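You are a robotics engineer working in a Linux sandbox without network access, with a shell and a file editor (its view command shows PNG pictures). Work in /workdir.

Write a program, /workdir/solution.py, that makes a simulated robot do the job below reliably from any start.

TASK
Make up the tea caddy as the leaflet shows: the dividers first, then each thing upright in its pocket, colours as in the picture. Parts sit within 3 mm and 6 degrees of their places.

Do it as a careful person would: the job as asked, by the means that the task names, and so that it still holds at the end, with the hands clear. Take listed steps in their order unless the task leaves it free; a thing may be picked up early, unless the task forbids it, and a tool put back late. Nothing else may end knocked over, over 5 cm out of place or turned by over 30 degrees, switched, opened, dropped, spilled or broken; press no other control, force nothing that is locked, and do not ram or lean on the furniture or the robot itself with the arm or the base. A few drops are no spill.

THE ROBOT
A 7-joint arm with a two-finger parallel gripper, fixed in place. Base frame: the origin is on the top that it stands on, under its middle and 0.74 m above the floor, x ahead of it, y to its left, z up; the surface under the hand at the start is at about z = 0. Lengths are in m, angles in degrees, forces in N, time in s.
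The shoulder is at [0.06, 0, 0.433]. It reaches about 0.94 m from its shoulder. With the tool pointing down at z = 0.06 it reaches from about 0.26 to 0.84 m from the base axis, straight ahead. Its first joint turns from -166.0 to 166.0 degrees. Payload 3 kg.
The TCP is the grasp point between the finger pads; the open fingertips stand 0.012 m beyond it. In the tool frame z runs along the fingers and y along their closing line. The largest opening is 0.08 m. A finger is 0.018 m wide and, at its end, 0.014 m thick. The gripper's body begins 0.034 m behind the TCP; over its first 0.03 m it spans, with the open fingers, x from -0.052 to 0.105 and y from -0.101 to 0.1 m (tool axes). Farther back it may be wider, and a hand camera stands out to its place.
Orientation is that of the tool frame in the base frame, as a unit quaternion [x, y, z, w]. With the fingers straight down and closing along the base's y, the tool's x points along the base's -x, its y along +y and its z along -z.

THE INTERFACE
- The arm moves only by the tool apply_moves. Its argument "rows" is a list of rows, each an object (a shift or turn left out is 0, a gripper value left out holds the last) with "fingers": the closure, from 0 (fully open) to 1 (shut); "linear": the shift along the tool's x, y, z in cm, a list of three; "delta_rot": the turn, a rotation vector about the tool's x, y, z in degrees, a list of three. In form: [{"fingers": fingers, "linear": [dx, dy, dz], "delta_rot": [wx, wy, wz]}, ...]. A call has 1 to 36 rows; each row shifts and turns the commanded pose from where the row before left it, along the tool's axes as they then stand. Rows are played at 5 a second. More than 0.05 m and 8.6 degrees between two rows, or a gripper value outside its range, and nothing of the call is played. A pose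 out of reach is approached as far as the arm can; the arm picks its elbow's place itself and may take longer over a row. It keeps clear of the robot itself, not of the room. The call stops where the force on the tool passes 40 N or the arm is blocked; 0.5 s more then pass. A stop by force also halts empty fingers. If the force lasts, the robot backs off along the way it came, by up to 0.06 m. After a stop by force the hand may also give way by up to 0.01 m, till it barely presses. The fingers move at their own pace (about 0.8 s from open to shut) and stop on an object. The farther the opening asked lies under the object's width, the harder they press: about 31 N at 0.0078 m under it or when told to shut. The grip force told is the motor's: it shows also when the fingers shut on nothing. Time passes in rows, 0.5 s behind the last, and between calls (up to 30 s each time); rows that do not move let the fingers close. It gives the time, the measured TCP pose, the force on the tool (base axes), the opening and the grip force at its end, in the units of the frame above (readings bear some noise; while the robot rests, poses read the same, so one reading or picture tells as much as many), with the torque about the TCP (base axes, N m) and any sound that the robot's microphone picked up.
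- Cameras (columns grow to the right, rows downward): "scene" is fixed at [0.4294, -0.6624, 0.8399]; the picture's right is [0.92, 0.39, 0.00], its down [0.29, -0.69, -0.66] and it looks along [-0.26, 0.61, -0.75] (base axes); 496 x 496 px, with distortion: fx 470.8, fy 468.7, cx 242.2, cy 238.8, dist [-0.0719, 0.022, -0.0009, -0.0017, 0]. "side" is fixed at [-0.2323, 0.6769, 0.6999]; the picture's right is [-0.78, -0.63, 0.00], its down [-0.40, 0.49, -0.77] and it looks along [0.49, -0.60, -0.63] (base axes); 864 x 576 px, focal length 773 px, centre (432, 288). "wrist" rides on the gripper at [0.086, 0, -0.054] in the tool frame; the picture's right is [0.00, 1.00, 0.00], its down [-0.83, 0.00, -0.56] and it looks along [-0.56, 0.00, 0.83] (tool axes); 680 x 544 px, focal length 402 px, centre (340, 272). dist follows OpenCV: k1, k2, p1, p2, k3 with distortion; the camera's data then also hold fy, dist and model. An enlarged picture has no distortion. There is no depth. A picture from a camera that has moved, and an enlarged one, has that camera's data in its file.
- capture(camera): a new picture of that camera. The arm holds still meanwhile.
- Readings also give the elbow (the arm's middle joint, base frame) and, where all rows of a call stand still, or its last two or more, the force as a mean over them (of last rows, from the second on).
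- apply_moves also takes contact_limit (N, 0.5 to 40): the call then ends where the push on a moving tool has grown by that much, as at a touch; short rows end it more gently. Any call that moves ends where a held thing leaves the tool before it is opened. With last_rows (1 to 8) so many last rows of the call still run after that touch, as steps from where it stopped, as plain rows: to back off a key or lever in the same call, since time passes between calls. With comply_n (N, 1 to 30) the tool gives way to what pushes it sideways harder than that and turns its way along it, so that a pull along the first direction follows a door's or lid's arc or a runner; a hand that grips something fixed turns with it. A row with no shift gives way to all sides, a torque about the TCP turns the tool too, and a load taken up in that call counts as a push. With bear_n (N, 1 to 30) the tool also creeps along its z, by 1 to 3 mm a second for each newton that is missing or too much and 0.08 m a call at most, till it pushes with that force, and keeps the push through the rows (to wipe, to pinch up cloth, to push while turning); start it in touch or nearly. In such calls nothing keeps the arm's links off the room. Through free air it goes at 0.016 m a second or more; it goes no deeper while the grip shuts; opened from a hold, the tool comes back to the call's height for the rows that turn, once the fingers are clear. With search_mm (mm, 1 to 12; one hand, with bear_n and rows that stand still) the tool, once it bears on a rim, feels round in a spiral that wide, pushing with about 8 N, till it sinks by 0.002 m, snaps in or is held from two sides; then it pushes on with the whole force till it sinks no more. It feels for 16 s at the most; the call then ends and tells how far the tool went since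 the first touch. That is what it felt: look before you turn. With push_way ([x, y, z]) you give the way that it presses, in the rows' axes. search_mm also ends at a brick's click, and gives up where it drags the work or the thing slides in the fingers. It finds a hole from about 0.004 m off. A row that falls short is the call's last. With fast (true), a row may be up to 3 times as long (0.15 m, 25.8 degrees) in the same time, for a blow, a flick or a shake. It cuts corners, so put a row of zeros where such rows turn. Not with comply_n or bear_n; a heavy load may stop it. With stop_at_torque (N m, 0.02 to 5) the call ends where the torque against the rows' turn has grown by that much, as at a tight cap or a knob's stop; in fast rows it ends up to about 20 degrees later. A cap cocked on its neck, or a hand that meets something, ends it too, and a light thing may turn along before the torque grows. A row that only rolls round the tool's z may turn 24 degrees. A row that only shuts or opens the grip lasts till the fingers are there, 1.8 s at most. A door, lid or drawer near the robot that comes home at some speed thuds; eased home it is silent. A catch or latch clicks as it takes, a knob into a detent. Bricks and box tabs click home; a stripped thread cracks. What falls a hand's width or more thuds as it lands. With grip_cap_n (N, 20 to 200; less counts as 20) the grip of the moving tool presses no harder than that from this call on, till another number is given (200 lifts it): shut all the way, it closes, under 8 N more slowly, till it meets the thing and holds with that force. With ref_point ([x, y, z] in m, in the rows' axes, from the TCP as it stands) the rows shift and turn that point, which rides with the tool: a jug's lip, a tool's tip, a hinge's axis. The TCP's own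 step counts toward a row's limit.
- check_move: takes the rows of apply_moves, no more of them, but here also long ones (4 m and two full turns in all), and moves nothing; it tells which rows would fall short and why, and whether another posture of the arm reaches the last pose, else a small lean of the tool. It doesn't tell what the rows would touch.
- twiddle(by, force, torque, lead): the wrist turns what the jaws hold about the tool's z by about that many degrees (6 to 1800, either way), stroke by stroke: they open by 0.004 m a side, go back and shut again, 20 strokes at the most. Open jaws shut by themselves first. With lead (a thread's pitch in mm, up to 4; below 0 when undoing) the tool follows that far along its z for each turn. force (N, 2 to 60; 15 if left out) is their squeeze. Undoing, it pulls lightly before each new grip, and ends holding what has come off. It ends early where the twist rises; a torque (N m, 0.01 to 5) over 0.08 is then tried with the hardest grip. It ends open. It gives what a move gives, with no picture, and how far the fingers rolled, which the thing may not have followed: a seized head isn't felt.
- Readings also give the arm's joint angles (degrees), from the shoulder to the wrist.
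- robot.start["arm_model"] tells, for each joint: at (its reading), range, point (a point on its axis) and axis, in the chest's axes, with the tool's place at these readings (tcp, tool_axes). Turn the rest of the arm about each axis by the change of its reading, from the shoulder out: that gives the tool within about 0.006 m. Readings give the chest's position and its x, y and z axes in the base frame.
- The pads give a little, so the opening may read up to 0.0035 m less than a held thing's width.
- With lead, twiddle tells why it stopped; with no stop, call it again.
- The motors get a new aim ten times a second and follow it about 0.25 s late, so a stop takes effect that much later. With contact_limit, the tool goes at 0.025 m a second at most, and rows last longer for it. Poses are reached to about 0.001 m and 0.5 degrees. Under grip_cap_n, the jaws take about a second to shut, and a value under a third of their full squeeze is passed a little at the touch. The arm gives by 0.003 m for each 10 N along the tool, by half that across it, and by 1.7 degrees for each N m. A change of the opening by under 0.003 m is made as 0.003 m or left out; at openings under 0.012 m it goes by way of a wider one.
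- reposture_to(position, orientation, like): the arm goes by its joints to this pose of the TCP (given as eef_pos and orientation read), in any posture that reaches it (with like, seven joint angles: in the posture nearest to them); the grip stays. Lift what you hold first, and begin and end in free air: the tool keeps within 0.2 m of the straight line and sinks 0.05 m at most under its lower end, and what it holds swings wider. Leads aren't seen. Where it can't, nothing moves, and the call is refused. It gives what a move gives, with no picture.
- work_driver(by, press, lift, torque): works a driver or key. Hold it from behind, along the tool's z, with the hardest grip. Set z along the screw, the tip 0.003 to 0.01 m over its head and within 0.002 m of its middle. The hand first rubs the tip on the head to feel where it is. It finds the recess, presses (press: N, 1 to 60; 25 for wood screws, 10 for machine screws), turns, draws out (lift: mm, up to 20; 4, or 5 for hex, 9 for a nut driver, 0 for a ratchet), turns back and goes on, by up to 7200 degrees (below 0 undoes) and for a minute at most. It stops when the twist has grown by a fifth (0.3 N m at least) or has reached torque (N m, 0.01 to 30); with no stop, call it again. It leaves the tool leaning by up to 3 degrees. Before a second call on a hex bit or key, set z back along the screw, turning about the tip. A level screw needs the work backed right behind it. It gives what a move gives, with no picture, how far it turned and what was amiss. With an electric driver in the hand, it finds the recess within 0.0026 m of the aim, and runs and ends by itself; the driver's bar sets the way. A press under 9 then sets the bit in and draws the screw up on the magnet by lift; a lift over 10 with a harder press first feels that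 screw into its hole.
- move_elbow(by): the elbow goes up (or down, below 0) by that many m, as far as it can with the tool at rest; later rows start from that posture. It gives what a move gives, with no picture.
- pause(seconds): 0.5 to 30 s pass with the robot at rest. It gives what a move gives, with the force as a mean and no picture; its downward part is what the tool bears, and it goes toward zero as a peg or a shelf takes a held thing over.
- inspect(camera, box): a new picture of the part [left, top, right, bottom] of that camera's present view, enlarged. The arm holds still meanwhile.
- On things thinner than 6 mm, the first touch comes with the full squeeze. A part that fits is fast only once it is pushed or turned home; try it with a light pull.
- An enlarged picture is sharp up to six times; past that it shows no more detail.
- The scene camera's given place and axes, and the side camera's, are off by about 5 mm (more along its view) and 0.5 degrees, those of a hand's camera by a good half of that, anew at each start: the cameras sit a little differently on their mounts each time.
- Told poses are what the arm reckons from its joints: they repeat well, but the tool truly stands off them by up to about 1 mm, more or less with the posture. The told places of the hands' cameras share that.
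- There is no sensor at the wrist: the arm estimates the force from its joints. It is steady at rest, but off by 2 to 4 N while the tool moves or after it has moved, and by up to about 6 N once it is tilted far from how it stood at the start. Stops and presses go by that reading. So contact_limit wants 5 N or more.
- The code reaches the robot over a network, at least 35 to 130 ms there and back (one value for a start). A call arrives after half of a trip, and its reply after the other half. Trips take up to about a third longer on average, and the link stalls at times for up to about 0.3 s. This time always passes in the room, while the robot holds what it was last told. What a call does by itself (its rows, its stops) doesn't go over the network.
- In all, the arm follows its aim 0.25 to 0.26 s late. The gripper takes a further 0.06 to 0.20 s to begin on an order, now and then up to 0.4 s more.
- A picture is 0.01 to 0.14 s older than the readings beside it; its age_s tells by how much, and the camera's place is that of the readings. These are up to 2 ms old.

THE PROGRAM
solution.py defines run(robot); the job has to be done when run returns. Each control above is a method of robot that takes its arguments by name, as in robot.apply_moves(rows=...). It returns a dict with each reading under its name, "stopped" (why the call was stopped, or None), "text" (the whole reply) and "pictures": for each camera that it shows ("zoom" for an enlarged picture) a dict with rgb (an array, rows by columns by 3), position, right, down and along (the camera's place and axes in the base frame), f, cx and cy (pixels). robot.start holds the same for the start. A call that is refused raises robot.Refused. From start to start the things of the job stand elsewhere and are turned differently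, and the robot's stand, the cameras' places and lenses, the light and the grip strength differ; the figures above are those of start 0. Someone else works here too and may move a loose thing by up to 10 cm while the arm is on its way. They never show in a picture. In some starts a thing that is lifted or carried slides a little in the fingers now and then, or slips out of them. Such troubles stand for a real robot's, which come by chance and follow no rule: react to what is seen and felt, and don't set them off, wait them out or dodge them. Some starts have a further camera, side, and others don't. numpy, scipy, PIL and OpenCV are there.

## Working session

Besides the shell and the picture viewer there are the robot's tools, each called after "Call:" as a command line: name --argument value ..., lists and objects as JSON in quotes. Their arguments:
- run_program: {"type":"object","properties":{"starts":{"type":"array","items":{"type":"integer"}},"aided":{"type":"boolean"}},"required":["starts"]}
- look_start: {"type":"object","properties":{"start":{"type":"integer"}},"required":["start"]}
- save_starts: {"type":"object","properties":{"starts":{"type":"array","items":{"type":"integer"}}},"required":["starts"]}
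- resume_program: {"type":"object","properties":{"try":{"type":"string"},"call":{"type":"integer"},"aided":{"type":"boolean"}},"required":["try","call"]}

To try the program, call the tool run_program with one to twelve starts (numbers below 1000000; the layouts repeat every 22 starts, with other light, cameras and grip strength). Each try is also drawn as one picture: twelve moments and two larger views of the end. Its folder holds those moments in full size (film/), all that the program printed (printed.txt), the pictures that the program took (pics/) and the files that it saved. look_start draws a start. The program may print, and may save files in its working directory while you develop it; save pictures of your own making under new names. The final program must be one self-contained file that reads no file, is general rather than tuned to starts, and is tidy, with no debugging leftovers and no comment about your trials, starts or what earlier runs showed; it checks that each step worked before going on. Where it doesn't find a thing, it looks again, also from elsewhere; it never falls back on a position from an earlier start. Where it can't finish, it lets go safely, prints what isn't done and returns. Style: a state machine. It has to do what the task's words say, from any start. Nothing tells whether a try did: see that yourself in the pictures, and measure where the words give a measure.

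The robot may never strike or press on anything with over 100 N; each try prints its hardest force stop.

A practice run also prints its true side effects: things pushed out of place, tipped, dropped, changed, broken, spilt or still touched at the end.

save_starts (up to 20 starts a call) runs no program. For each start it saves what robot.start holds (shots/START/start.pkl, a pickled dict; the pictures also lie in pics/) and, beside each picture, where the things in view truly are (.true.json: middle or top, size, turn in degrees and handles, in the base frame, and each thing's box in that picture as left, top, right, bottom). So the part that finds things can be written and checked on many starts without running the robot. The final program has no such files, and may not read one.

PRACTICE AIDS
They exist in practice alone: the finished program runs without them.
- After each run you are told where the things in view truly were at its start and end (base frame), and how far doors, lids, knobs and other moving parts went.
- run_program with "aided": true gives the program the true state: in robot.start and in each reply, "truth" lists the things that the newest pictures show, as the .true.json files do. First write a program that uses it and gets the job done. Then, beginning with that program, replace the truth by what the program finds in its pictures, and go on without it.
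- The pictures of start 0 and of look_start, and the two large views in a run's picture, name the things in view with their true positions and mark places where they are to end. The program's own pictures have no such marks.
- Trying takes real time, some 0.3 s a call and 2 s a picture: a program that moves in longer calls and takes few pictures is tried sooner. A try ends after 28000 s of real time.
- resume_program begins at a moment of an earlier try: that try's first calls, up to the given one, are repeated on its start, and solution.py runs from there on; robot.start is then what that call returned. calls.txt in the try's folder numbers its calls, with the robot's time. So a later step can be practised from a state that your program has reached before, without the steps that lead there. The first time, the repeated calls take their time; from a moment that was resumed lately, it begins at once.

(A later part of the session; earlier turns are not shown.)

```bash
cd /workdir && cat src/00_head.py src/10_kin.py src/20_shapes.py
```

```text
"""Makes up the tea caddy as its leaflet shows.

Things are found and measured in the pictures of the hand camera, by fitting
the edges of their shapes.  A state machine takes each of them through
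locate, grasp, carry, insert and verify.  Lengths are in m, angles in degrees.
"""
from dataclasses import dataclass, field, replace
from functools import cache, cached_property
from itertools import compress

import cv2
import numpy as np
from scipy import linalg, ndimage
from scipy.spatial.transform import Rotation

MM = 0.001
X, Y, Z = np.eye(3)


# ---------------------------------------------------------------- geometry

def turn(axis, degrees):
    """Rotation matrices about the x (0), y (1) or z (2) axis."""
    angle = np.radians(np.asarray(degrees, float))
    i, j = (axis + 1) % 3, (axis + 2) % 3
    out = np.zeros(angle.shape + (3, 3))
    out[..., axis, axis] = 1
    out[..., i, i] = out[..., j, j] = np.cos(angle)
    out[..., j, i] = np.sin(angle)
    out[..., i, j] = -np.sin(angle)
    return out


def frame(position=(0, 0, 0), rotation=np.eye(3)):
    out = np.eye(4)
    out[:3, :3], out[:3, 3] = rotation, position
    return out


def flat(x, y, z, yaw=0.0):
    return frame((x, y, z), turn(2, yaw))


def twist(six):
    """The frame of a shift and a rotation vector (radians)."""
    return frame(six[:3], Rotation.from_rotvec(six[3:]).as_matrix())


def inverse(pose):
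    return frame(-pose[:3, :3].T @ pose[:3, 3], pose[:3, :3].T)


def moved(pose, points):
    return np.asarray(points) @ pose[:3, :3].T + pose[:3, 3]


def shifted(pose, offset):
    return frame(pose[:3, 3] + offset, pose[:3, :3])


def yaw_of(pose):
    return np.degrees(np.arctan2(pose[1, 0], pose[0, 0]))


def tilt_of(pose):
    return np.degrees(np.arccos(np.clip(pose[2, 2], -1, 1)))


def wrapped(degrees, period=360.0):
    return (degrees + period / 2) % period - period / 2


def distance(a, b):
    """Shift and turn between two poses."""
    cosine = (np.trace(a[:3, :3].T @ b[:3, :3]) - 1) / 2
    return np.linalg.norm(a[:3, 3] - b[:3, 3]), np.degrees(np.arccos(np.clip(cosine, -1, 1)))


def unit(vectors):
    return vectors / np.maximum(np.linalg.norm(vectors, axis=-1, keepdims=True), 1e-12)


def lattice(*axes):
    return np.stack(np.meshgrid(*axes, indexing="ij"), -1).reshape(-1, len(axes))


def pointing_down(position, yaw, lean=0.0):
    """A tool pose; at yaw 0 the camera is on the -x side, and a lean raises it."""
    return frame(position, turn(2, yaw) @ turn(1, 180 + lean))


@dataclass
class Solid:
    """A box, or a cylinder about its z axis, to keep clear of."""
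    pose: np.ndarray
    half: tuple
    round: bool = False

    def gap(self, points):
        local = (points - self.pose[:3, 3]) @ self.pose[:3, :3]
        if self.round:
            over = np.stack([np.hypot(local[..., 0], local[..., 1]) - self.half[0],
                             np.abs(local[..., 2]) - self.half[2]], -1)
        else:
            over = np.abs(local) - self.half
        return np.linalg.norm(np.maximum(over, 0), axis=-1) + np.minimum(over.max(-1), 0)


def least_gap(solids, points):
    gap = np.full(points.shape[:-1], 1.0)
    for solid in solids:
        gap = np.minimum(gap, solid.gap(points))
    return gap


def box_points(low, high, step):
    """Points all over the faces of a box."""
    axes = [np.linspace(a, b, max(2, int(np.ceil((b - a) / step)) + 1)) for a, b in zip(low, high)]
    points = lattice(*axes)
    return points[(np.isclose(points, low) | np.isclose(points, high)).any(1)]


# -------------------------------------------------------------- kinematics

SHOULDER = np.array([0.06, 0.0, 0.433])
UPPER_ARM = np.array([0.0825, 0.0, 0.316])
FOREARM = np.array([-0.0825, 0.0, 0.384])
WRIST_TO_TCP = np.array([-0.088, 0.0, 0.207])
JOINT_RANGE = np.array([[-164, 164], [-99, 99], [-164, 164], [6, 174],
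                        [-164, 164], [-33, 179], [-209, 119]], float)
CAMERA_AT = np.array([0.086, 0.0, -0.054])
CAMERA_LEAN = 34.0
FINGERTIP = 0.012
FINGER_WIDTH = 0.018
FINGER_THICKNESS = 0.014
WIDEST = 0.08

HAND_BOXES = [((-0.034, -0.101, -0.105), (0.034, 0.101, -0.034)),
              ((-0.052, -0.05, -0.105), (-0.034, 0.05, -0.034)),
              ((0.06, -0.026, -0.09), (0.108, 0.026, -0.034))]
HAND_BODY = np.vstack([box_points(low, high, 0.014) for low, high in HAND_BOXES])
HAND_OUTLINE = np.vstack([box_points(low, high, 0.04) for low, high in HAND_BOXES]
                         + [lattice([-0.009, 0.009], [-0.054, -0.025, 0, 0.025, 0.054], [FINGERTIP])])
STAND = Solid(flat(-0.02, 0.043, 0.075), (0.172, 0.175, 0.027))
TRUNK = [Solid(flat(0.02, 0.0, 0.17), (0.115, 0.095, 0.07)),
         Solid(flat(0.06, 0.0, 0.3), (0.075, 0.075, 0.2), round=True),
         Solid(flat(0.06, 0.0, 0.433), (0.125, 0.125, 0.065), round=True)]
MAST = Solid(flat(-0.14, 0.16, 0.8), (0.045, 0.045, 0.7), round=True)


class Postures:
    """Where the arm's parts are at each row of joint angles."""

    def __init__(self, joints):
        q = self.joints = np.atleast_2d(np.asarray(joints, float))
        frames, rotation = [], np.eye(3)
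        for index in range(7):
            rotation = rotation @ turn(1 if index % 2 else 2, q[:, index])
            frames.append(rotation)
        self.frames = frames
        self.elbow = SHOULDER + frames[2] @ UPPER_ARM
        self.wrist = self.elbow + frames[3] @ FOREARM
        self.tcp = self.wrist + frames[5] @ WRIST_TO_TCP
        self.rotation = frames[6]

    def pose(self, row=0):
        return frame(self.tcp[row], self.rotation[row])

    def on_tool(self, points):
        return self.tcp[:, None] + points @ self.rotation.transpose(0, 2, 1)

    def jacobian(self):
        axes = np.stack([f[:, :, 1 if i % 2 else 2] for i, f in enumerate(self.frames)], 1)
        shoulder = np.broadcast_to(SHOULDER, self.tcp.shape)
        pivots = np.stack([shoulder] * 3 + [self.elbow, self.wrist, self.wrist, self.tcp], 1)
        return np.concatenate([np.cross(axes, self.tcp[:, None] - pivots), axes], 2).transpose(0, 2, 1)

    def slack(self):
        """How many degrees each posture is from the end of a joint's range."""
        return np.minimum(self.joints - JOINT_RANGE[:, 0], JOINT_RANGE[:, 1] - self.joints).min(1)

    def link_gap(self, solids):
        """The room that the links leave to the solids and to the robot itself."""
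        forearm = self.elbow[:, None] + np.linspace(0, 1, 6)[:, None] * (self.wrist - self.elbow)[:, None]
        flange = self.on_tool(np.outer([-0.14, -0.19, -0.24], Z))
        links = np.concatenate([forearm, flange], 1)
        outer = least_gap(solids + [STAND, MAST], links).min(1) - 0.075
        inner = least_gap(TRUNK, links[:, 4:]).min(1) - 0.06
        return np.minimum(outer, inner)


def inverse_kinematics(pose, step=8.0):
    """Joint angles that reach a tool pose, for a grid of values of the last joint."""
    q7 = np.arange(JOINT_RANGE[6, 0], JOINT_RANGE[6, 1], step)
    link6 = pose[:3, :3] @ turn(2, -q7)
    reach = pose[:3, 3] - link6 @ WRIST_TO_TCP - SHOULDER
    upper, fore = np.linalg.norm(UPPER_ARM), np.linalg.norm(FOREARM)
    bend = np.arctan2(UPPER_ARM[0], UPPER_ARM[2]) - np.arctan2(FOREARM[0], FOREARM[2])
    found = []
    with np.errstate(invalid="ignore"):
        q4 = np.degrees(np.arccos(((reach ** 2).sum(1) - upper ** 2 - fore ** 2) / (2 * upper * fore)) + bend)
        in4 = turn(1, -q4) @ UPPER_ARM + FOREARM
        in6 = np.einsum("nij,ni->nj", link6, reach)
        spread = np.arccos(in4[:, 2] / np.hypot(in6[:, 0], in6[:, 2]))
        for side in (1, -1):
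            q6 = np.degrees(np.arctan2(-in6[:, 0], in6[:, 2]) + side * spread)
            in5 = np.einsum("nij,nj->ni", turn(1, q6), in6)
            q5 = np.degrees(np.arctan2(in4[:, 1], in4[:, 0]) - np.arctan2(in5[:, 1], in5[:, 0]))
            link3 = link6 @ turn(1, -q6) @ turn(2, -q5) @ turn(1, -q4)
            for way in (1, -1):
                q1 = np.degrees(np.arctan2(way * link3[:, 1, 2], way * link3[:, 0, 2]))
                q2 = np.degrees(way * np.arccos(link3[:, 2, 2]))
                q3 = np.degrees(np.arctan2(way * link3[:, 2, 1], -way * link3[:, 2, 0]))
                found.append(np.stack([q1, q2, q3, q4, wrapped(q5), wrapped(q6), q7], 1))
        joints = np.vstack(found)
        return joints[((joints > JOINT_RANGE[:, 0]) & (joints < JOINT_RANGE[:, 1])).all(1)]


def followed(joints, goal, steps=6):
    """Where these postures end if the tool goes straight to a pose by least joint motion."""
    joints = np.array(joints, float)
    for left in list(range(steps, 0, -1)) + [1]:
        now = Postures(joints)
        spin = Rotation.from_matrix(goal[:3, :3] @ now.rotation.transpose(0, 2, 1)).as_rotvec()
        error = np.hstack([goal[:3, 3] - now.tcp, spin]) / left
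        jacobian = now.jacobian()
        normal = jacobian @ jacobian.transpose(0, 2, 1) + 1e-5 * np.eye(6)
        joints += np.degrees(np.einsum("nij,ni->nj", jacobian, np.linalg.solve(normal, error[..., None])[..., 0]))
    return joints


def good_postures(poses, solids):
    """Postures for the first pose from which the others can be followed, each with its cost."""
    joints = inverse_kinematics(poses[0])
    cost, now = np.zeros(len(joints)), joints
    for index, pose in enumerate(poses):
        if not len(joints):
            break
        now = followed(now, pose) if index else now
        arm = Postures(now)
        slack, gap = arm.slack(), arm.link_gap(solids)
        weakest = np.linalg.svd(arm.jacobian(), compute_uv=False)[:, -1]
        cost = np.maximum(cost, 12 * np.maximum(22 - slack, 0) + 3000 * np.maximum(0.04 - gap, 0)
                          + 3000 * np.maximum(0.05 - weakest, 0) + 600 * np.maximum(0.58 - arm.elbow[:, 2], 0))
        keep = (slack > 3) & (gap > 0.005) & (np.abs(arm.tcp - pose[:3, 3]).max(1) < 2 * MM)
        joints, now, cost = joints[keep], now[keep], cost[keep]
    return joints, cost


# ------------------------------------------------------------------ shapes

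class Shape:
    """The edges and the bulk of a thing, given in mm from the middle of its foot.

    It looks the same after a turn by its period; a round thing's period is 0.
    """

    def __init__(self, size, period, face=None):
        self.size = np.array(size) * MM
        self.period = period
        corners = np.array([(-1, -1, 0), (1, -1, 0), (1, 1, 0)]) * self.size / 2 + (face or size[2]) * MM * Z
        self.sides = [corners[:2], corners[1:]] if period else []
        self.points, self.tangents = np.empty((0, 3)), np.empty((0, 3))
        self.lengths = np.empty(0)
        self.barrels, self.solids = [], []

    def add(self, points, tangents, length):
        self.points = np.vstack([self.points, points * MM])
        self.tangents = np.vstack([self.tangents, tangents])
        self.lengths = np.r_[self.lengths, np.full(len(points), length * MM)]
        return self

    def line(self, start, end, step=4.0):
        start, span = np.array(start, float), np.subtract(end, start)
        length = np.linalg.norm(span)
        count = max(2, round(length / step))
        points = start + np.outer((np.arange(count) + 0.75) / (count + 0.5), span)
        return self.add(points, np.tile(span / length, (count, 1)), length / count)

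    def loop(self, corners, step=4.0):
        for index, corner in enumerate(corners):
            self.line(corners[index - 1], corner, step)
        return self

    def outline(self, length, width, z, step=4.0):
        return self.loop([(x * length / 2, y * width / 2, z) for x, y in ((-1, -1), (1, -1), (1, 1), (-1, 1))], step)

    def ring(self, diameter, z, x=0.0):
        count = round(np.pi * diameter / 3.5)
        turns = turn(2, np.arange(count) * 360 / count)
        return self.add(turns @ X * diameter / 2 + (x, 0, z), turns @ Y, np.pi * diameter / count)

    def box(self, length, width, foot, top):
        self.outline(length, width, top).outline(length, width, foot, 8)
        for x, y in lattice([-length / 2, length / 2], [-width / 2, width / 2]):
            self.line((x, y, foot), (x, y, top))
        return self

    def bulk(self, low, high):
        low, high = np.minimum(low, high) * MM, np.maximum(low, high) * MM
        self.solids.append(Solid(frame((low + high) / 2), (high - low) / 2))
        return self

    def barrel(self, diameter, foot, top):
        self.barrels.append((diameter / 2 * MM, foot * MM, top * MM))
        half = np.array([diameter, diameter, top - foot]) / 2 * MM
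        self.solids.append(Solid(frame((0, 0, (foot + top) / 2 * MM)), half, round=True))
        return self

    def walls(self, outer, inner, floor, top):
        """The bulk of an open box."""
        for side in (-0.5, 0.5):
            self.bulk((side * inner[0], -outer[1] / 2, 0), (side * outer[0], outer[1] / 2, top))
            self.bulk((-outer[0] / 2, side * inner[1], 0), (outer[0] / 2, side * outer[1], top))
        return self.bulk((-outer[0] / 2, -outer[1] / 2, 0), (outer[0] / 2, outer[1] / 2, floor))

    @cached_property
    def skin(self):
        """Points just under the top faces, where the thing's colour shows best."""
        points = []
        for solid in self.solids[:4]:
            spots = lattice([-0.6, 0, 0.6], [-0.55, 0.55], [0.9]) if solid.round else lattice(
                [-0.9, -0.3, 0.3, 0.9], [-0.4, 0.4], [0.9])
            points.append(moved(solid.pose, spots[:, [1, 0, 2] if solid.half[1] > solid.half[0] else [0, 1, 2]]
                                * solid.half))
        points = np.vstack(points)
        return points if len(points) <= 16 else points[::2]


SLOT_X, SLOT_Y, SLOT_WIDTH = 58.0, 7.5, 6.0
FLOOR, RIM = 10.0, 32.0
HOLE_PITCH, HOLE_FLOOR = 35.0, 20.0


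def caddy_shape():
    """Its x runs to the right and its y to the back, seen from the brass plate."""
    shape = Shape((268, 137, RIM), 360).box(268, 137, 0.7, RIM - 0.3)
    shape.walls((268, 137), (250, 119), FLOOR, RIM - 0.3)
    half = SLOT_WIDTH / 2
    for side in (-1, 1):
        for z, step in ((RIM, 4), (FLOOR, 8)):
            for a, b in ((-125, -SLOT_X - half), (-SLOT_X + half, SLOT_X - half), (SLOT_X + half, 125)):
                shape.line((a, side * 59.5, z), (b, side * 59.5, z), step)
            for a, b in ((-59.5, SLOT_Y - half), (SLOT_Y + half, 59.5)):
                shape.line((side * 125, a, z), (side * 125, b, z), step)
        for cheek in (-half, half):
            shape.line((side * 125, SLOT_Y + cheek, RIM), (side * 129, SLOT_Y + cheek, RIM))
            for x in (-SLOT_X + cheek, SLOT_X + cheek):
                shape.line((x, side * 59.5, RIM), (x, side * 63.5, RIM))
    return shape


def divider_shape(length, notches, notched_top):
    shape = Shape((length, 5, 22), 180 if notched_top else 360)
    cut, plain = (22, 0) if notched_top else (0, 22)
    stops = [-length / 2] + [x + side * SLOT_WIDTH / 2 for x in notches for side in (-1, 1)] + [length / 2]
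    shape.outline(length, 4.8, plain, 4 if plain else 8)
    for index, (a, b) in enumerate(zip(stops, stops[1:])):
        z = 11 if index % 2 else cut
        shape.bulk((a, -2.5, plain), (b, 2.5, z))
        for y in (-2.4, 2.4):
            shape.line((a, y, z), (b, y, z), 4 if z else 8)
    for x in stops:
        shape.line((x, -2.4, cut), (x, 2.4, cut))
        for y in (-2.4, 2.4):
            shape.line((x, y, cut), (x, y, plain if abs(x) == length / 2 else 11), 3)
    return shape


def block_shape():
    shape = Shape((109, 48, 34), 180).box(109, 48, 0.7, 34).bulk((-54.5, -24, 0), (54.5, 24, 34))
    for x in (-HOLE_PITCH, 0, HOLE_PITCH):
        shape.ring(32, 34, x)
    return shape


def leaflet_shape():
    """A board that leans back by 30 degrees from its foot, on a stand."""
    corners = np.array([(-210, 0, 4), (210, 0, 4), (210, 150, 264), (-210, 150, 264)])
    shape = Shape((420, 195, 265), 360).loop(corners, 12)
    shape.sides = [corners[:2] * MM, corners[2:] * MM]
    shape.solids.append(Solid(frame((0, 0.101, 0.119), turn(0, 60)), (0.21, 0.15, 0.03)))
    return shape


CADDY = caddy_shape()
LONG_DIVIDER = divider_shape(257, (-SLOT_X, SLOT_X), True)
SHORT_DIVIDER = divider_shape(126, (SLOT_Y,), False)
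BLOCK = block_shape()
POD = Shape((34, 34, 32.5), 0).ring(34, 32.5).ring(30, 0.5).barrel(30.7, 0, 31).barrel(34, 31, 32.5)
CARTON = Shape((31, 48, 64), 180).box(30.9, 47.8, 0.7, 64).bulk((-15.5, -24, 0), (15.5, 24, 64))
POT = (Shape((108, 58, 40), 180).box(108, 58, 1, 39.8).outline(100, 50, 39.8)
       .walls((108, 58), (100, 50), 27, 40))
LID = (Shape((108, 58, 28), 180, face=11).outline(107.6, 57.6, 11).bulk((-54, -29, 0), (54, 29, 11))
       .ring(15, 28).barrel(18, 11, 26.5))
CUP = Shape((57, 57, 62), 0).ring(56.8, 61.5).ring(50.6, 61.7).ring(55, 1.5).barrel(56.3, 0, 61.5)
LEAFLET = leaflet_shape()
TUB = Shape((260, 132, 63), 180).outline(260, 132, 62, 8).bulk((-130, -66, 0), (130, 66, 62))
```

```bash
cd /workdir && cat src/30_vision.py src/40_detect.py
```

```text
# ------------------------------------------------------------ edge fitting

MOUNT = frame(CAMERA_AT, turn(1, -34.2) @ turn(2, 90))
CHROMA_GAIN = 2.0
FAINT_EDGE = 0.1


def finger_solids(gap, margin=0.0):
    """The fingers in the tool frame: each has a straight tip and a slanting shank."""
    solids = []
    for side in (-1, 1):
        solids.append(Solid(frame((0, side * (gap + FINGER_THICKNESS) / 2, 0.003)),
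                            np.array([0.009, 0.007, 0.009]) + margin))
        solids.append(Solid(frame((0, side * (gap / 2 + 0.0135), -0.021), turn(0, side * 23)),
                            np.array([0.0105, 0.0075, 0.019]) + margin))
    return solids


def placed(pose, solids):
    return [Solid(pose @ solid.pose, solid.half, solid.round) for solid in solids]


def hidden(eye, points, solids):
    """Which points have one of the solids between them and the eye."""
    blocked = np.zeros(len(points), bool)
    if not len(points):
        return blocked
    axis = unit(points.mean(0) - eye)
    cone = np.arccos(np.clip((unit(points - eye) @ axis).min(), -1, 1))
    middles = np.array([solid.pose[:3, 3] for solid in solids]) - eye
    sizes = np.linalg.norm([solid.half for solid in solids], axis=1) / np.linalg.norm(middles, axis=1)
    near = np.arccos(np.clip(unit(middles) @ axis, -1, 1)) < cone + np.where(sizes < 1, np.arcsin(sizes.clip(0, 1)), 4)
    for solid in compress(solids, near):
        back = inverse(solid.pose)
        start = moved(back, eye)
        ray = moved(back, points) - start
        ray[np.abs(ray) < 1e-9] = 1e-9
        half = np.maximum(np.asarray(solid.half) - 0.8 * MM, 0.2 * MM)
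        low, high = (-half - start) / ray, (half - start) / ray
        enter, leave = np.minimum(low, high).max(1), np.maximum(low, high).min(1)
        if solid.round:
            square = (ray[:, :2] ** 2).sum(1)
            middle = -(ray[:, :2] @ start[:2]) / square
            reach = np.sqrt(np.maximum(middle ** 2 - (start[:2] @ start[:2] - half[0] ** 2) / square, 0))
            enter, leave = np.maximum(enter, middle - reach), np.minimum(leave, middle + reach)
        blocked |= (enter < leave) & (enter < 1) & (leave > 0)
    return blocked


class View:
    """A picture of the hand camera, with the tool pose that it was taken from."""

    def __init__(self, picture, tool, gap, mount):
        self.image = np.ascontiguousarray(picture["rgb"]).astype(np.float32)
        self.vivid = CHROMA_GAIN * self.image - (CHROMA_GAIN - 1) * self.image.mean(2, keepdims=True)
        self.focal = picture["f"]
        self.centre = np.array([picture["cx"], picture["cy"]]) - 0.5
        self.size = np.array(self.image.shape[1::-1])
        self.tool, self.gap, self.mount = tool, gap, mount

    @property
    def camera(self):
        return self.tool @ self.mount

    @cached_property
    def features(self):
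        return Features(self)

    def project(self, points):
        """Pixels and depths."""
        local = moved(inverse(self.camera), points)
        depth = np.maximum(local[..., 2], 1e-3)
        return self.focal * local[..., :2] / depth[..., None] + self.centre, depth

    def sample(self, pixels):
        return cv2.remap(self.vivid, pixels.astype(np.float32), None, cv2.INTER_LINEAR, None, cv2.BORDER_REPLICATE)

    def sees(self, points, solids=(), margin=1.5 * MM):
        pixels, depth = self.project(points)
        seen = ((pixels > 3) & (pixels < self.size - 4)).all(1) & (depth > 0.02)
        fingers = placed(self.tool, finger_solids(self.gap, margin))
        seen[seen] = ~hidden(self.camera[:3, 3], points[seen], fingers + list(solids))
        return seen


def edges_of(shape, pose, eye):
    """Points, directions and lengths of the edges, with the outlines that barrels show from the eye."""
    points, tangents, lengths = [shape.points], [shape.tangents], [shape.lengths]
    local = moved(inverse(pose), eye)
    away = np.hypot(local[0], local[1])
    for radius, foot, top in shape.barrels:
        heights = np.arange(foot + 3 * MM, top - 2 * MM, 4 * MM)
        if away < 1.3 * radius or not len(heights):
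            continue
        for side in (-1, 1):
            angle = np.arctan2(local[1], local[0]) + side * np.arccos(radius / away)
            points.append(radius * np.array([np.cos(angle), np.sin(angle), 0]) + np.outer(heights, Z))
            tangents.append(np.tile(Z, (len(heights), 1)))
            lengths.append(np.full(len(heights), 4 * MM))
    return moved(pose, np.vstack(points)), np.vstack(tangents) @ pose[:3, :3].T, np.concatenate(lengths)


class Trace:
    """The picture's contrast across each edge point of a shape that a view should show."""

    STEP = 0.5

    def __init__(self, view, shape, pose, others, reach):
        camera = view.camera
        points, tangents, lengths = edges_of(shape, pose, camera[:3, 3])
        seen = view.sees(points, placed(pose, shape.solids) + list(others))
        sight = unit(points - camera[:3, 3])
        plane = np.cross(sight, tangents)
        seen &= np.linalg.norm(plane, axis=1) > 0.3
        self.points, self.tangents, self.lengths = points[seen], tangents[seen], lengths[seen]
        self.count = len(self.points)
        if not self.count:
            return
        plane, (pixels, depth) = plane[seen], view.project(self.points)
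        local = plane @ camera[:3, :3]
        across = unit(local[:, :2])
        self.scale = view.focal / depth
        self.slope = plane / np.linalg.norm(local[:, :2], axis=1, keepdims=True) * self.scale[:, None]
        span = int(np.clip(reach * np.median(self.scale), 3, 70) / self.STEP)
        self.offsets = np.arange(-span, span + 1) * self.STEP
        wide = np.arange(-span - 2, span + 3) * self.STEP
        line = pixels[:, None] + wide[:, None] * across[:, None]
        along = (across[:, ::-1] * (1, -1) * (0.3 * self.lengths * self.scale)[:, None])[:, None]
        profile = sum(view.sample(line + k * along) for k in (-1, -0.5, 0, 0.5, 1)) / 5
        profile = ndimage.gaussian_filter1d(profile, 1.0, axis=1)
        self.step = np.linalg.norm(profile[:, 3:-1] - profile[:, 1:-3], axis=2)
        light = ndimage.uniform_filter1d(profile.mean(2), 9, axis=1)[:, 2:-2]
        contrast = self.step / (light + 18)
        self.evidence = contrast ** 2 / (contrast ** 2 + FAINT_EDGE ** 2)
        self.pixels, self.across = pixels, across

    def peaks(self):
        """The places of the contrast's maxima, and how much each is worth."""
        left, middle, right = self.step[:, :-2], self.step[:, 1:-1], self.step[:, 2:]
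        top = (middle >= left) & (middle > right)
        between = 0.5 * (left - right) / np.minimum(left - 2 * middle + right, -1e-6)
        rank = middle / np.maximum(ndimage.maximum_filter1d(middle, 11, axis=1), 1e-6)
        return self.offsets[1:-1] + self.STEP * np.where(top, between, 0), self.evidence[:, 1:-1] * top * rank ** 2

    def lever(self, pivot):
        """How the edge points move across their edges when they are shifted, or turned about a pivot."""
        return np.hstack([self.slope, np.cross(self.points - pivot, self.slope)])

    def support(self):
        """For each edge point, how clearly the picture has an edge right there."""
        places, worth = self.peaks()
        return (worth * np.exp(-0.5 * (places / np.hypot(0.9, 0.5 * MM * self.scale)[:, None]) ** 2)).max(1)


def nudged(pose, six):
    """A pose shifted, and turned about its own origin, in the base axes."""
    return frame(pose[:3, 3] + six[:3], Rotation.from_rotvec(six[3:]).as_matrix() @ pose[:3, :3])


def nudge_between(start, end):
    return np.r_[end[:3, 3] - start[:3, 3], Rotation.from_matrix(end[:3, :3] @ start[:3, :3].T).as_rotvec()]


def doubt(shift, rise, tilt, spin):
    """The covariance of a nudge, from its spreads in mm and degrees."""
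    return np.diag(np.r_[np.array([shift, shift, rise]) * MM, np.radians([tilt, tilt, spin])] ** 2)


@dataclass
class Sighting:
    """A pose fitted to one picture, with the normal equations of a further nudge."""
    view: View
    pose: np.ndarray
    normal: np.ndarray
    moment: np.ndarray
    support: float
    length: float


def best_nudge(trace, lever, prior):
    """Searches the three most doubtful ways that a shape may have moved for the most contrast."""
    root = np.linalg.cholesky(prior)
    _, sizes, ways = np.linalg.svd(lever @ root / np.sqrt(trace.count), full_matrices=False)
    steps = np.clip(np.ceil(2.2 * sizes[:3]), 1, (13, 11, 8)).astype(int)
    grid = lattice(*(np.linspace(-2.5, 2.5, 2 * n + 1) for n in steps))
    grid = grid[np.linalg.norm(grid, axis=1) < 2.8]
    nudges = grid @ ways[:3] @ root.T
    blur = max(0.6, 0.4 * (2.5 * sizes[:3] / steps).max()) / trace.STEP
    places, worth = trace.peaks()
    evidence = ndimage.gaussian_filter1d(worth, blur, axis=1) * blur * 2.5
    index = np.clip(np.rint((nudges @ lever.T - places[0, 0]) / trace.STEP).astype(int), 0, worth.shape[1] - 1)
    score = np.minimum(evidence, 1)[np.arange(trace.count), index] @ trace.lengths / trace.lengths.sum()
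    return nudges[np.argmax(score - 0.012 * (grid ** 2).sum(1))]


def fit(view, shape, guess, prior, others=()):
    """Fits a shape to a picture, near a guess whose covariance is the prior."""
    pose, stiffness = guess, np.linalg.inv(prior)
    spread = np.sqrt(np.diag(prior))
    reach = 3 * (spread[:3].max() + spread[3:].max() * shape.size.max() / 2)
    for widths in ((), (2.5, 1.8, 1.3), (1.3, 1, 0.8), (0.8, 0.8)):
        trace = Trace(view, shape, pose, others, 3 * MM if widths else reach)
        if trace.count < 8:
            return Sighting(view, guess, np.zeros((6, 6)), np.zeros(6), 0.0, 0.0)
        lever, (places, worth) = trace.lever(pose[:3, 3]), trace.peaks()
        change = np.zeros(6) if widths else best_nudge(trace, lever, prior)
        unit_error = np.hypot(0.7, 0.3 * MM * trace.scale)
        for width in widths:
            nearness = np.exp(-0.5 * ((places - (lever @ change)[:, None]) / (width * unit_error)[:, None]) ** 2)
            rows, best = np.arange(trace.count), (worth * nearness).argmax(1)
            weighted = lever.T * (worth * nearness)[rows, best] / unit_error ** 2
            normal, moment = weighted @ lever, weighted @ places[rows, best]
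            change = np.linalg.solve(normal + stiffness, moment + stiffness @ nudge_between(pose, guess))
        pose = nudged(pose, change)
    weights = (trace.tangents @ pose[:3, :2]) ** 2 * trace.lengths[:, None]
    found = (worth * nearness).max(1)
    overall = found @ trace.lengths / trace.lengths.sum()
    weakest = ((found @ weights + 4 * MM * overall) / (weights.sum(0) + 4 * MM)).min()
    support = (overall + weakest) / 2
    return Sighting(view, pose, normal, moment - normal @ change, support, trace.lengths.sum())


def carried_along(origin, pose):
    """How a pose is nudged when it rides on a frame that is nudged about an origin."""
    out = np.eye(6)
    out[:3, 3:] = np.cross(np.eye(3), pose[:3, 3] - origin).T
    return out


def adjust(mount, sightings, poses, priors):
    """The camera's mount and the things' poses that agree best with the sightings of each thing."""
    views = list({id(s.view): s.view for group in sightings for s in group}.values())
    blocks = [doubt(3, 5, 0.35, 0.35)] + list(priors) + [doubt(0.4, 0.4, 0.05, 0.05)] * len(views)
    stiffness = linalg.block_diag(*map(np.linalg.inv, blocks))
    change, terms = np.zeros(len(stiffness)), []
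    for index, (group, pose) in enumerate(zip(sightings, poses)):
        for seen in group:
            camera, link = seen.view.camera, np.zeros((6, len(change)))
            link[:, :6] = -carried_along(camera[:3, 3], pose) @ np.kron(np.eye(2), camera[:3, :3])
            link[:, 6 + 6 * index:][:, :6] = np.eye(6)
            link[:, 6 + 6 * (len(poses) + views.index(seen.view)):][:, :6] = -carried_along(camera[:3, 3], pose)
            terms.append((seen, link, nudge_between(pose, seen.pose)))
    for tolerance in (1e6, 1000, 300, 100, 50, 50):
        normal, moment = stiffness.copy(), np.zeros(len(change))
        for seen, link, offset in terms:
            miss = link @ change - offset
            trust = 1 / (1 + miss @ seen.normal @ miss / tolerance)
            normal += trust * link.T @ seen.normal @ link
            moment += trust * link.T @ (seen.normal @ offset + seen.moment)
        change = np.linalg.solve(normal, moment)
    nudges = change.reshape(-1, 6)
    return mount @ twist(nudges[0]), [nudged(pose, six) for pose, six in zip(poses, nudges[1:])]


# --------------------------------------------------------------- detection

@dataclass(frozen=True)
class Colour:
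    hue: float
    spread: float
    saturation: tuple

    def matches(self, hsv):
        low, high = self.saturation
        return (np.abs(wrapped(hsv[..., 0] - self.hue)) <= self.spread) & (hsv[..., 1] >= low) & (hsv[..., 1] <= high)


RED, YELLOW, GOLD = Colour(3, 14, (0.3, 1)), Colour(47, 13, (0.35, 1)), Colour(41, 13, (0.25, 1))
GREEN, TEAL = Colour(116, 25, (0.2, 1)), Colour(168, 22, (0.18, 1))
BLUE, PURPLE = Colour(220, 13, (0.25, 1)), Colour(290, 35, (0.07, 1))
BROWN, BAMBOO = Colour(22, 16, (0.1, 1)), Colour(36, 15, (0.17, 1))
WHITE, ANY = Colour(0, 180, (0, 0.35)), Colour(0, 180, (0, 1))
TRAY = 4 * MM


class Features:
    """What a search needs of a view: colours, straight lines and the directions of edges."""

    def __init__(self, view):
        self.view, self.masks = view, {}
        self.hsv = cv2.cvtColor(cv2.GaussianBlur(view.image, (0, 0), 0.8), cv2.COLOR_RGB2HSV)
        self.free = np.ones(self.hsv.shape[:2], np.uint8)
        for solid in placed(view.tool, finger_solids(view.gap, 2 * MM)):
            corners = view.project(moved(solid.pose, lattice(*[(-h, h) for h in solid.half])))[0]
            cv2.fillConvexPoly(self.free, cv2.convexHull(corners.astype(np.int32)), 0)
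        self.free[[0, -1]] = self.free[:, [0, -1]] = 0

    @cached_property
    def grain(self):
        """Per pixel, a number whose angle is twice the gradient's and whose size nears 1 on a clear edge."""
        smooth = cv2.GaussianBlur(self.view.vivid, (0, 0), 0.8)
        slope = (cv2.Sobel(smooth, -1, 1, 0) + 1j * cv2.Sobel(smooth, -1, 0, 1)) / 8
        doubled = (slope ** 2).sum(2)
        doubled /= np.abs(doubled) + (0.08 * (cv2.blur(smooth.mean(2), (5, 5)) + 18)) ** 2
        return ndimage.gaussian_filter(doubled, 0.7) * self.free

    @cached_property
    def segments(self):
        shades = [(16 * np.sqrt(self.view.vivid[..., channel].clip(0, 250))).astype(np.uint8) for channel in (0, 2)]
        found = [cv2.createLineSegmentDetector().detect(shade)[0] for shade in shades]
        return np.vstack([np.empty((0, 2, 2))] + [ends.reshape(-1, 2, 2) for ends in found if ends is not None])

    def mask(self, colour):
        if colour not in self.masks:
            self.masks[colour] = colour.matches(self.hsv) * self.free
        return self.masks[colour]

    def ground(self, pixels, height):
        """Where the rays of these pixels meet a level plane."""
        camera = self.view.camera
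        rays = (pixels - self.view.centre) / self.view.focal @ camera[:3, :2].T + camera[:3, 2]
        return camera[:2, 3] + rays[..., :2] * (camera[2, 3] - height) / np.maximum(-rays[..., 2:], 0.05)

    def guesses(self, shape, colour, foot):
        """Rows of x, y and yaw that put a side of the shape on a line, or its round top on its colour."""
        if not shape.sides:
            rows, columns = np.nonzero(self.mask(colour)[::2, ::2])
            return np.c_[self.ground(2.0 * np.c_[columns, rows], foot + shape.size[2]), np.zeros(len(rows))]
        out = []
        for side in shape.sides:
            span, ends = side[1] - side[0], self.ground(self.segments, foot + side[0, 2])
            ends = np.vstack([ends, ends[:, ::-1]])
            run, length = ends[:, 1] - ends[:, 0], np.linalg.norm(span)
            spare = length - np.linalg.norm(run, axis=1)
            slides = np.arange(-length / 2, length / 2, max(2.5 * MM, length / 80))
            fitting = (spare > -0.15 * length) & (spare < 0.75 * length) & (length > 0.01)
            which, slide = np.nonzero((np.abs(slides) < np.abs(spare)[:, None] / 2 + 4 * MM) & fitting[:, None])
            yaws = np.degrees(np.arctan2(run[which, 1], run[which, 0]) - np.arctan2(span[1], span[0]))
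            middles = ends[which].mean(1) + unit(run[which]) * slides[slide, None]
            out.append(np.c_[middles - (turn(2, yaws) @ side.mean(0))[:, :2], yaws])
        return np.vstack(out)

    def pixels(self, guesses, points):
        """Where a shape's points show for each guess, as complex numbers."""
        yaws, (x, y, z) = np.radians(guesses[:, 2]), points.T
        terms = np.c_[guesses[:, :2], np.cos(yaws), np.sin(yaws), np.ones(len(yaws))].astype(np.float32)
        back, none = inverse(self.view.camera)[:3], np.zeros(len(points))
        one = none + 1
        world = np.array([[one, none, none, none], [none, one, none, none], [x, y, none, none],
                          [-y, x, none, none], [none, none, z, one]])
        across, down, depth = terms @ np.einsum("ij,tjp->itp", back, world).astype(np.float32)
        return (across + 1j * down) * (self.view.focal / np.maximum(depth, 1e-3)) + complex(*self.view.centre)

    def index(self, pixels):
        width, height = self.view.size
        return (pixels.imag + 0.5).clip(0, height - 1).astype(int), (pixels.real + 0.5).clip(0, width - 1).astype(int)

    def coloured(self, guesses, points, colour):
        """For each guess, the share of these points that have the colour."""
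        index = self.index(self.pixels(guesses, points))
        return self.mask(colour)[index].sum(1) / np.maximum(self.free[index].sum(1), 0.5 * len(points))

    def candidates(self, shape, colour, foot, allowed, count=3):
        """The poses, among the allowed, at which the picture looks most like the shape."""
        guesses = self.guesses(shape, colour, foot)
        points, tangents = shape.points + foot * Z, shape.tangents
        score = self.coloured(guesses, shape.skin + foot * Z, colour)
        upper = (shape.points[:, 2] > 0.35 * shape.size[2]) | (shape is LEAFLET)
        for axis, least in enumerate((0.55, 0.12)):
            guesses, score = guesses[score > least], score[score > least]
            group = np.flatnonzero(upper & (np.abs(tangents[:, axis]) > 0.45))
            group = group[::max(1, len(group) // 14)]
            pixels = self.pixels(guesses, points[group])
            along = np.conj(self.pixels(guesses, points[group] + 2 * MM * tangents[group]) - pixels)
            index = self.index(pixels)
            match = -(self.grain[index] * along ** 2).real / (np.abs(along) ** 2 + 1e-6)
            score *= 0.1 + np.maximum(match.sum(1), 0) / np.maximum(self.free[index].sum(1), 0.6 * len(group))
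        order = np.argsort(-score)[:5000]
        guesses, out = guesses[order[(score[order] > 0.05) & allowed(guesses[order, :2])]], []
        while len(guesses) and len(out) < count:
            out.append(flat(*guesses[0, :2], foot, guesses[0, 2]))
            guesses = guesses[np.linalg.norm(guesses[:, :2] - guesses[0, :2], axis=1) > 0.012]
        return out


def credit(sighting, shape, colour):
    """How much a sighting speaks for the thing being there; below 0 it speaks against it."""
    features, skin = sighting.view.features, moved(sighting.pose, shape.skin)
    index = features.index(features.pixels(np.zeros((1, 3)), skin))
    shown = features.free[index]
    share = features.mask(colour)[index].sum() / max(shown.sum(), 1)
    weight = min(1, 2.5 * sighting.length / shape.lengths.sum(), 2 * shown.mean())
    return (sighting.support * min(1, share / 0.85) - 0.35) * weight


def detect(views, shape, colour, others, allowed, drift):
    """The places where the views may show a thing, the best first, each as its credit and its sightings.

    The drift is how many mm the views may disagree by.
    """
    found = []
    for view in views:
        for pose in view.features.candidates(shape, colour, TRAY / 2, allowed):
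            if any(distance(pose, group[0].pose)[0] < (drift + 3) * MM for _, group in found):
                continue
            first = fit(view, shape, pose, doubt(2, 2, 0.2, 2), others)
            if credit(first, shape, colour) > 0:
                group = [first] + [fit(other, shape, first.pose, doubt(drift, 2, 0.2, 1), others)
                                   for other in views if other is not view]
                credits = np.array([credit(sighting, shape, colour) for sighting in group])
                found.append((credits.sum(), list(compress(group, credits > 0))))
    return sorted(found, key=lambda entry: -entry[0])
```

```bash
cd /workdir && cat src/50_plan.py src/60_parts.py tplan.py
```

```text
# ---------------------------------------------------------------- planning

TABLE = Solid(flat(0, 0, TRAY - 0.5), (3, 3, 0.5))
ROBOT = [STAND, MAST] + TRUNK
CARRY_HEIGHT = 0.09
JOINT_WEIGHT = np.array([0.6, 0.8, 0.6, 0.6, 0.7, 0.7, 0.25])


@dataclass(eq=False)
class Grip:
    """A tool pose in a part's frame, with the openings that go with it."""
    tool: np.ndarray
    ready: float
    asked: float
    held: float
    loose: float
    cost: float


def grips(spots, yaws, leans, held, ready, loose, asked=0.0, cost=0.0):
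    """Grips at spots of a part; places and openings in mm."""
    openings = np.array([ready, asked, held, loose]) * MM
    return [Grip(pointing_down(np.array(spot) * MM, yaw, lean), *openings, cost + 4 * max(lean, -1.5 * lean))
            for spot in spots for yaw in yaws for lean in leans]


ALL_ROUND, LENGTHWISE, CROSSWISE = range(0, 360, 15), (90, -90), (0, 180)
LEANS = (0, 12, -12, 24, -22, 34)
GRIPS = {
    LONG_DIVIDER: grips([(0, 0, 22)], CROSSWISE, LEANS, 4.2, 26, 18),
    SHORT_DIVIDER: grips([(-9, 0, 22)], CROSSWISE, LEANS, 4.2, 26, 18),
    BLOCK: grips([(0, 0, 36)], LENGTHWISE, LEANS[:3], 38.2, 56, 52)
    + grips([(0, 0, 37)], CROSSWISE, LEANS[:3], 47, 64, 56, cost=60),
    POD: grips([(0, 0, 33)], ALL_ROUND, LEANS, 32.5, 48, 42)
    + grips([(0, 0, 37.5)], ALL_ROUND, LEANS, 32.5, 44, 42, cost=100),
    CARTON: grips([(0, 0, 58)], CROSSWISE, LEANS, 47, 64, 56)
    + grips([(0, 0, 65)], LENGTHWISE, LEANS, 30, 44, 38, cost=120),
    POT: grips([(0, 0, 43)], LENGTHWISE, LEANS[:3], 73.6, 56, 62, asked=80)
    + grips([(52, 0, 43), (-52, 0, 43)], LENGTHWISE, LEANS[:3], 3.9, 20, 14, cost=200),
    LID: grips([(0, 0, 27)], range(0, 360, 30), LEANS[:4], 17, 36, 28),
    CUP: grips([(0, 0, 60)], ALL_ROUND, LEANS, 55.5, 74, 64),
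    CADDY: grips([(0, 64, 32), (0, -64, 32)], CROSSWISE, LEANS, 8.8, 30, 24),
}


def turns_of(shape):
    """The turns about its upright axis that leave a shape as it was."""
    return [flat(0, 0, 0, yaw) for yaw in (range(0, 360, shape.period) if shape.period else ALL_ROUND)]


def surface_points(solids, step):
    points = []
    for solid in solids:
        local = box_points(-np.array(solid.half), solid.half, step)
        if solid.round:
            local[:, :2] *= np.minimum(1, solid.half[0] / (np.hypot(local[:, 0], local[:, 1]) + 1e-9))[:, None]
        points.append(moved(solid.pose, local))
    return np.vstack(points)


@cache
def finger_points(opening):
    return surface_points(finger_solids(opening), 4.5 * MM)


def hand_cost(pose, opening, obstacles, own):
    """What it costs to bring the hand straight down to a pose; infinite where it would touch something."""
    near = [solid for solid in obstacles + ROBOT if solid.gap(pose[:3, 3]) < 0.17]
    fingers = least_gap(near + [TABLE], moved(pose, finger_points(opening))).min()
    body = moved(pose, HAND_BODY)
    body = least_gap(near + own + [TABLE], np.vstack([body, body + 0.04 * Z])).min()
    if fingers < 1.5 * MM or body < 4.5 * MM:
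        return np.inf
    return 25 * max(7 - fingers / MM, 0) + 6 * max(20 - body / MM, 0)


@dataclass(eq=False)
class Station:
    """A tool pose with the pose above it, and the postures up there that can go down to it."""
    pose: np.ndarray
    above: np.ndarray
    postures: np.ndarray
    costs: np.ndarray

    def nearest(self, joints, count):
        """The best postures to go to from these joint angles, and what each costs."""
        costs = self.costs + np.linalg.norm((self.postures - joints) * JOINT_WEIGHT, axis=1)
        order = np.argsort(costs)[:count]
        return self.postures[order], costs[order]


class Site:
    """The surroundings of one place where the hand is to work."""

    def __init__(self, obstacles, own, foot):
        self.obstacles, self.own = obstacles, own
        self.rise = max(CARRY_HEIGHT - foot, 0.06)
        self.tall = [solid for solid in obstacles if solid.pose[2, 3] > 0.09]
        self.known = {}

    def station(self, pose, opening):
        key = (opening, *pose.round(4).flat)
            self.known[key] = self.work_out(pose, opening)

    def work_out(self, pose, opening):
        cost = hand_cost(pose, opening, self.obstacles, self.own)
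        if np.isinf(cost):
            return None
        above = shifted(pose, self.rise * Z)
        postures, costs = good_postures([above, pose], self.tall)
        return Station(pose, above, postures, costs + cost) if len(costs) else None


def best_transfer(options, start, target, turns, pick, put, joints):
    """The grip, station and postures that take a part from its start pose to its target most easily."""
    best = (np.inf, None)
    for grip in sorted(options, key=lambda option: option.cost):
        if grip.cost + 60 > best[0]:
            break
        first = pick.station(start @ grip.tool, grip.ready)
        if first is None:
            continue
        costs = grip.cost + first.costs + 0.2 * np.linalg.norm((first.postures - joints) * JOINT_WEIGHT, axis=1)
        if costs.min() > best[0]:
            continue
        for second in filter(None, (put.station(target @ spin @ grip.tool, grip.loose) for spin in turns)):
            between = np.linalg.norm((first.postures[:, None] - second.postures) * JOINT_WEIGHT, axis=2)
            totals = costs + (between + second.costs).min(1)
            if totals.min() < best[0]:
                best = (totals.min(), (grip, replace(first, costs=totals)))
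    return best[1]


def route(start, goal, obstacles, load, most_tilt):
    """A posture to pass on the way between two postures, such that the hand and its load stay clear."""
    points = np.vstack([HAND_OUTLINE, load])
    tall = [solid for solid in obstacles if solid.pose[2, 3] > 0.09]
    low = [solid for solid in obstacles if solid.pose[2, 3] <= 0.09]

    def room(arm):
        world = arm.on_tool(points)
        gaps = np.minimum(least_gap(tall + ROBOT, world), world[..., 2] - TRAY)
        down = world[..., 2] < 0.11
        gaps[down] = np.minimum(gaps[down], least_gap(low, world[down]))
        return np.minimum(gaps.min(1), arm.link_gap(tall) + 0.008)

    ends = Postures([start, goal])
    shares = np.linspace(0, 1, 16)[:, None]
    whole = np.linspace(0, 1, 32)
    first, last = room(ends) - 2 * MM
    wanted = np.minimum(0.018, np.minimum(first + 0.1 * whole, last + 0.1 * (1 - whole)))
    upright = ends.rotation[0].T @ Z
    most_tilt = max(most_tilt, np.degrees(np.arccos(np.clip((ends.rotation[1] @ upright)[2], -1, 1))) + 10)
    random = np.random.default_rng(0)
    for count, scatter in ((1, 0), (40, 8), (60, 15), (80, 25), (120, 35)):
        vias = start + random.uniform(0.5 - scatter / 70, 0.5 + scatter / 70, (count, 1)) * (goal - start)
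        vias = vias + scatter * (random.normal(size=(count, 7)) - (0, 0.5, 0, 0.3, 0, 0, 0))
        paths = np.concatenate([start + shares * (vias - start)[:, None],
                                vias[:, None] + shares * (goal - vias)[:, None]], 1)
        arm = Postures(paths.reshape(-1, 7))
        tilts = np.degrees(np.arccos(np.clip((arm.rotation @ upright)[:, 2], -1, 1))).reshape(count, -1).max(1)
        fine = (tilts < most_tilt) & (Postures(vias).slack() > 3)
        if not fine.any():
            continue
        vias, paths, tilts = vias[fine], paths[fine], tilts[fine]
        fine = (room(Postures(paths.reshape(-1, 7))).reshape(len(vias), -1) >= wanted).all(1)
        lengths = np.linalg.norm(np.diff(paths, axis=1) * JOINT_WEIGHT, axis=2).sum(1)
        if fine.any():
            return [vias[fine][np.argmin((lengths + tilts)[fine])]] if scatter else []
    return None


def looking_down(camera, yaw, lean):
    """The tool pose that has the camera at a place."""
    pose = pointing_down((0, 0, 0), yaw, lean)
    return shifted(pose, np.asarray(camera) - pose[:3, :3] @ CAMERA_AT)


# ------------------------------------------------------------------- parts

BACK_ROW, FRONT_ROW = 34.75, -27.25
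LID_PLUG = 5.0


@dataclass(eq=False)
class Thing:
    """Something on the table.  A part of the caddy has a place, in the frame of what holds it there."""
    name: str
    shape: Shape
    colour: Colour
    holder: "Thing" = None
    place: np.ndarray = None
    depth: float = (RIM - FLOOR) * MM
    pose: np.ndarray = None
    facing_known: bool = False
    seated: bool = False
    setbacks: int = 0

    @property
    def target(self):
        return self.holder.pose @ self.place

    @property
    def solids(self):
        return [] if self.pose is None else placed(self.pose, self.shape.solids)


def leaflet_parts(caddy):
    """The parts in the order of the leaflet's steps."""
    def part(name, shape, colour, x, y, z=FLOOR, yaw=0.0, holder=caddy, depth=RIM - FLOOR):
        return Thing(name, shape, colour, holder, flat(x * MM, y * MM, z * MM, yaw), depth * MM)

    block = part("pod block", BLOCK, BROWN, 0, BACK_ROW)
    pot = part("sugar pot", POT, WHITE, 0, FRONT_ROW)
    pods = [part(f"{name} pod", POD, colour, x, 0, HOLE_FLOOR, holder=block, depth=34 - HOLE_FLOOR)
            for name, colour, x in (("gold", GOLD, -HOLE_PITCH), ("purple", PURPLE, 0), ("teal", TEAL, HOLE_PITCH))]
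    cartons = [part(f"{name} carton", CARTON, colour, x, BACK_ROW) for name, colour, x in
               (("red", RED, -108.7), ("yellow", YELLOW, -76.8), ("blue", BLUE, 108.7), ("green", GREEN, 76.8))]
    return [part("long divider", LONG_DIVIDER, BAMBOO, 0, SLOT_Y),
            part("left divider", SHORT_DIVIDER, BAMBOO, -SLOT_X, 0, yaw=90),
            part("right divider", SHORT_DIVIDER, BAMBOO, SLOT_X, 0, yaw=90),
            block, *pods, *cartons, pot,
            part("lid", LID, BAMBOO, 0, 0, 40 - LID_PLUG, holder=pot, depth=LID_PLUG),
            part("left cup", CUP, WHITE, -92.75, FRONT_ROW), part("right cup", CUP, WHITE, 92.75, FRONT_ROW)]


from devv import *
import time,sys
NM={'red':'breakfast tea carton','yellow':'camomile tea carton','green':'mint tea carton','blue':'jasmine tea carton','gold':'gold coffee pod','purple':'purple coffee pod','teal':'teal coffee pod','long':'long divider','pod':'pod block','sugar':'sugar pot','lid':'sugar pot lid'}
def world(s,dx=0):
    T=true_things(truth(s)); caddy=Thing('caddy',CADDY,BROWN); P=leaflet_parts(caddy)
    def take(n):
        for t in T:
            if t[0]==n: T.remove(t) if False else None; t[0]='x'; return t[2]
    caddy.pose=take('tea caddy')
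    for p in P:
        w=p.name.split(); p.pose=take(NM.get(w[0]) or ('tea cup' if w[1]=='cup' else 'short divider'))
    Y=P[8].pose; F=Y@flat(0,0,-0.004,90)   # layout frame from the yellow carton
    if s==8: F=flat(0.37,-0.059,0,0); P[6].pose=flat(0.11,-0.25,0,0)
    leaf=Thing('leaflet',LEAFLET,ANY,pose=F@flat(0.07,0.2,0,-90)); tub=Thing('tub',TUB,TEAL,pose=F@flat(-0.073,-0.33,0,0))
    caddy.pose=shifted(caddy.pose,F[:3,0]*dx)
    return caddy,P,[leaf,tub]
def bound(t): return t.solids if t.shape is LEAFLET else [Solid(shifted(t.pose,t.shape.size[2]/2*Z),t.shape.size/2,t.shape.period==0)]
if __name__=='__main__':
  for s in map(int,sys.argv[2:]):
    caddy,P,F=world(s,float(sys.argv[1])); q=np.array([0,0,0,100,0,60,0.]); out=[]; t0=time.time()
    for p in P:
        oth=[t for t in [caddy]+P+F if t is not p]; obs=[x for t in oth for x in t.solids]
        pick=Site(obs,p.solids,p.pose[2,3]); put=Site(obs,placed(p.target,p.shape.solids),p.target[2,3])
        r=best_transfer(GRIPS[p.shape],p.pose,p.target,turns_of(p.shape),pick,put,q)
        if r is None: out.append(p.name[:4]+' NONE pick %d put %d'%(sum(pick.station(p.pose@g.tool,g.ready) is not None for g in GRIPS[p.shape]),sum(put.station(p.target@g.tool,g.loose) is not None for g in GRIPS[p.shape]))); p.pose=p.target; continue
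        g,st=r; q1=st.postures[st.costs.argmin()]; B=[x for t in oth for x in bound(t)]
        r1=route(q,q1,B+bound(p),np.empty((0,3)),180)
        S=[x for x in (put.station(p.target@sp@g.tool,g.loose) for sp in turns_of(p.shape)) if x]
        S=min(S,key=lambda x:x.nearest(q1,1)[1][0]); q=S.nearest(q1,1)[0][0]
        r2=route(q1,q,B,moved(inverse(g.tool),surface_points(p.shape.solids,0.03)),25)
        f=lambda r:'X' if r is None else str(len(r))
        out.append('%s %.0f L%.0f %s%s'%(p.name[:3],st.costs.min(),-np.degrees(np.arcsin(-g.tool[2,0])),f(r1),f(r2))); p.pose=p.target
    print(s,'%.0fs'%(time.time()-t0),'; '.join(out),flush=True)
```

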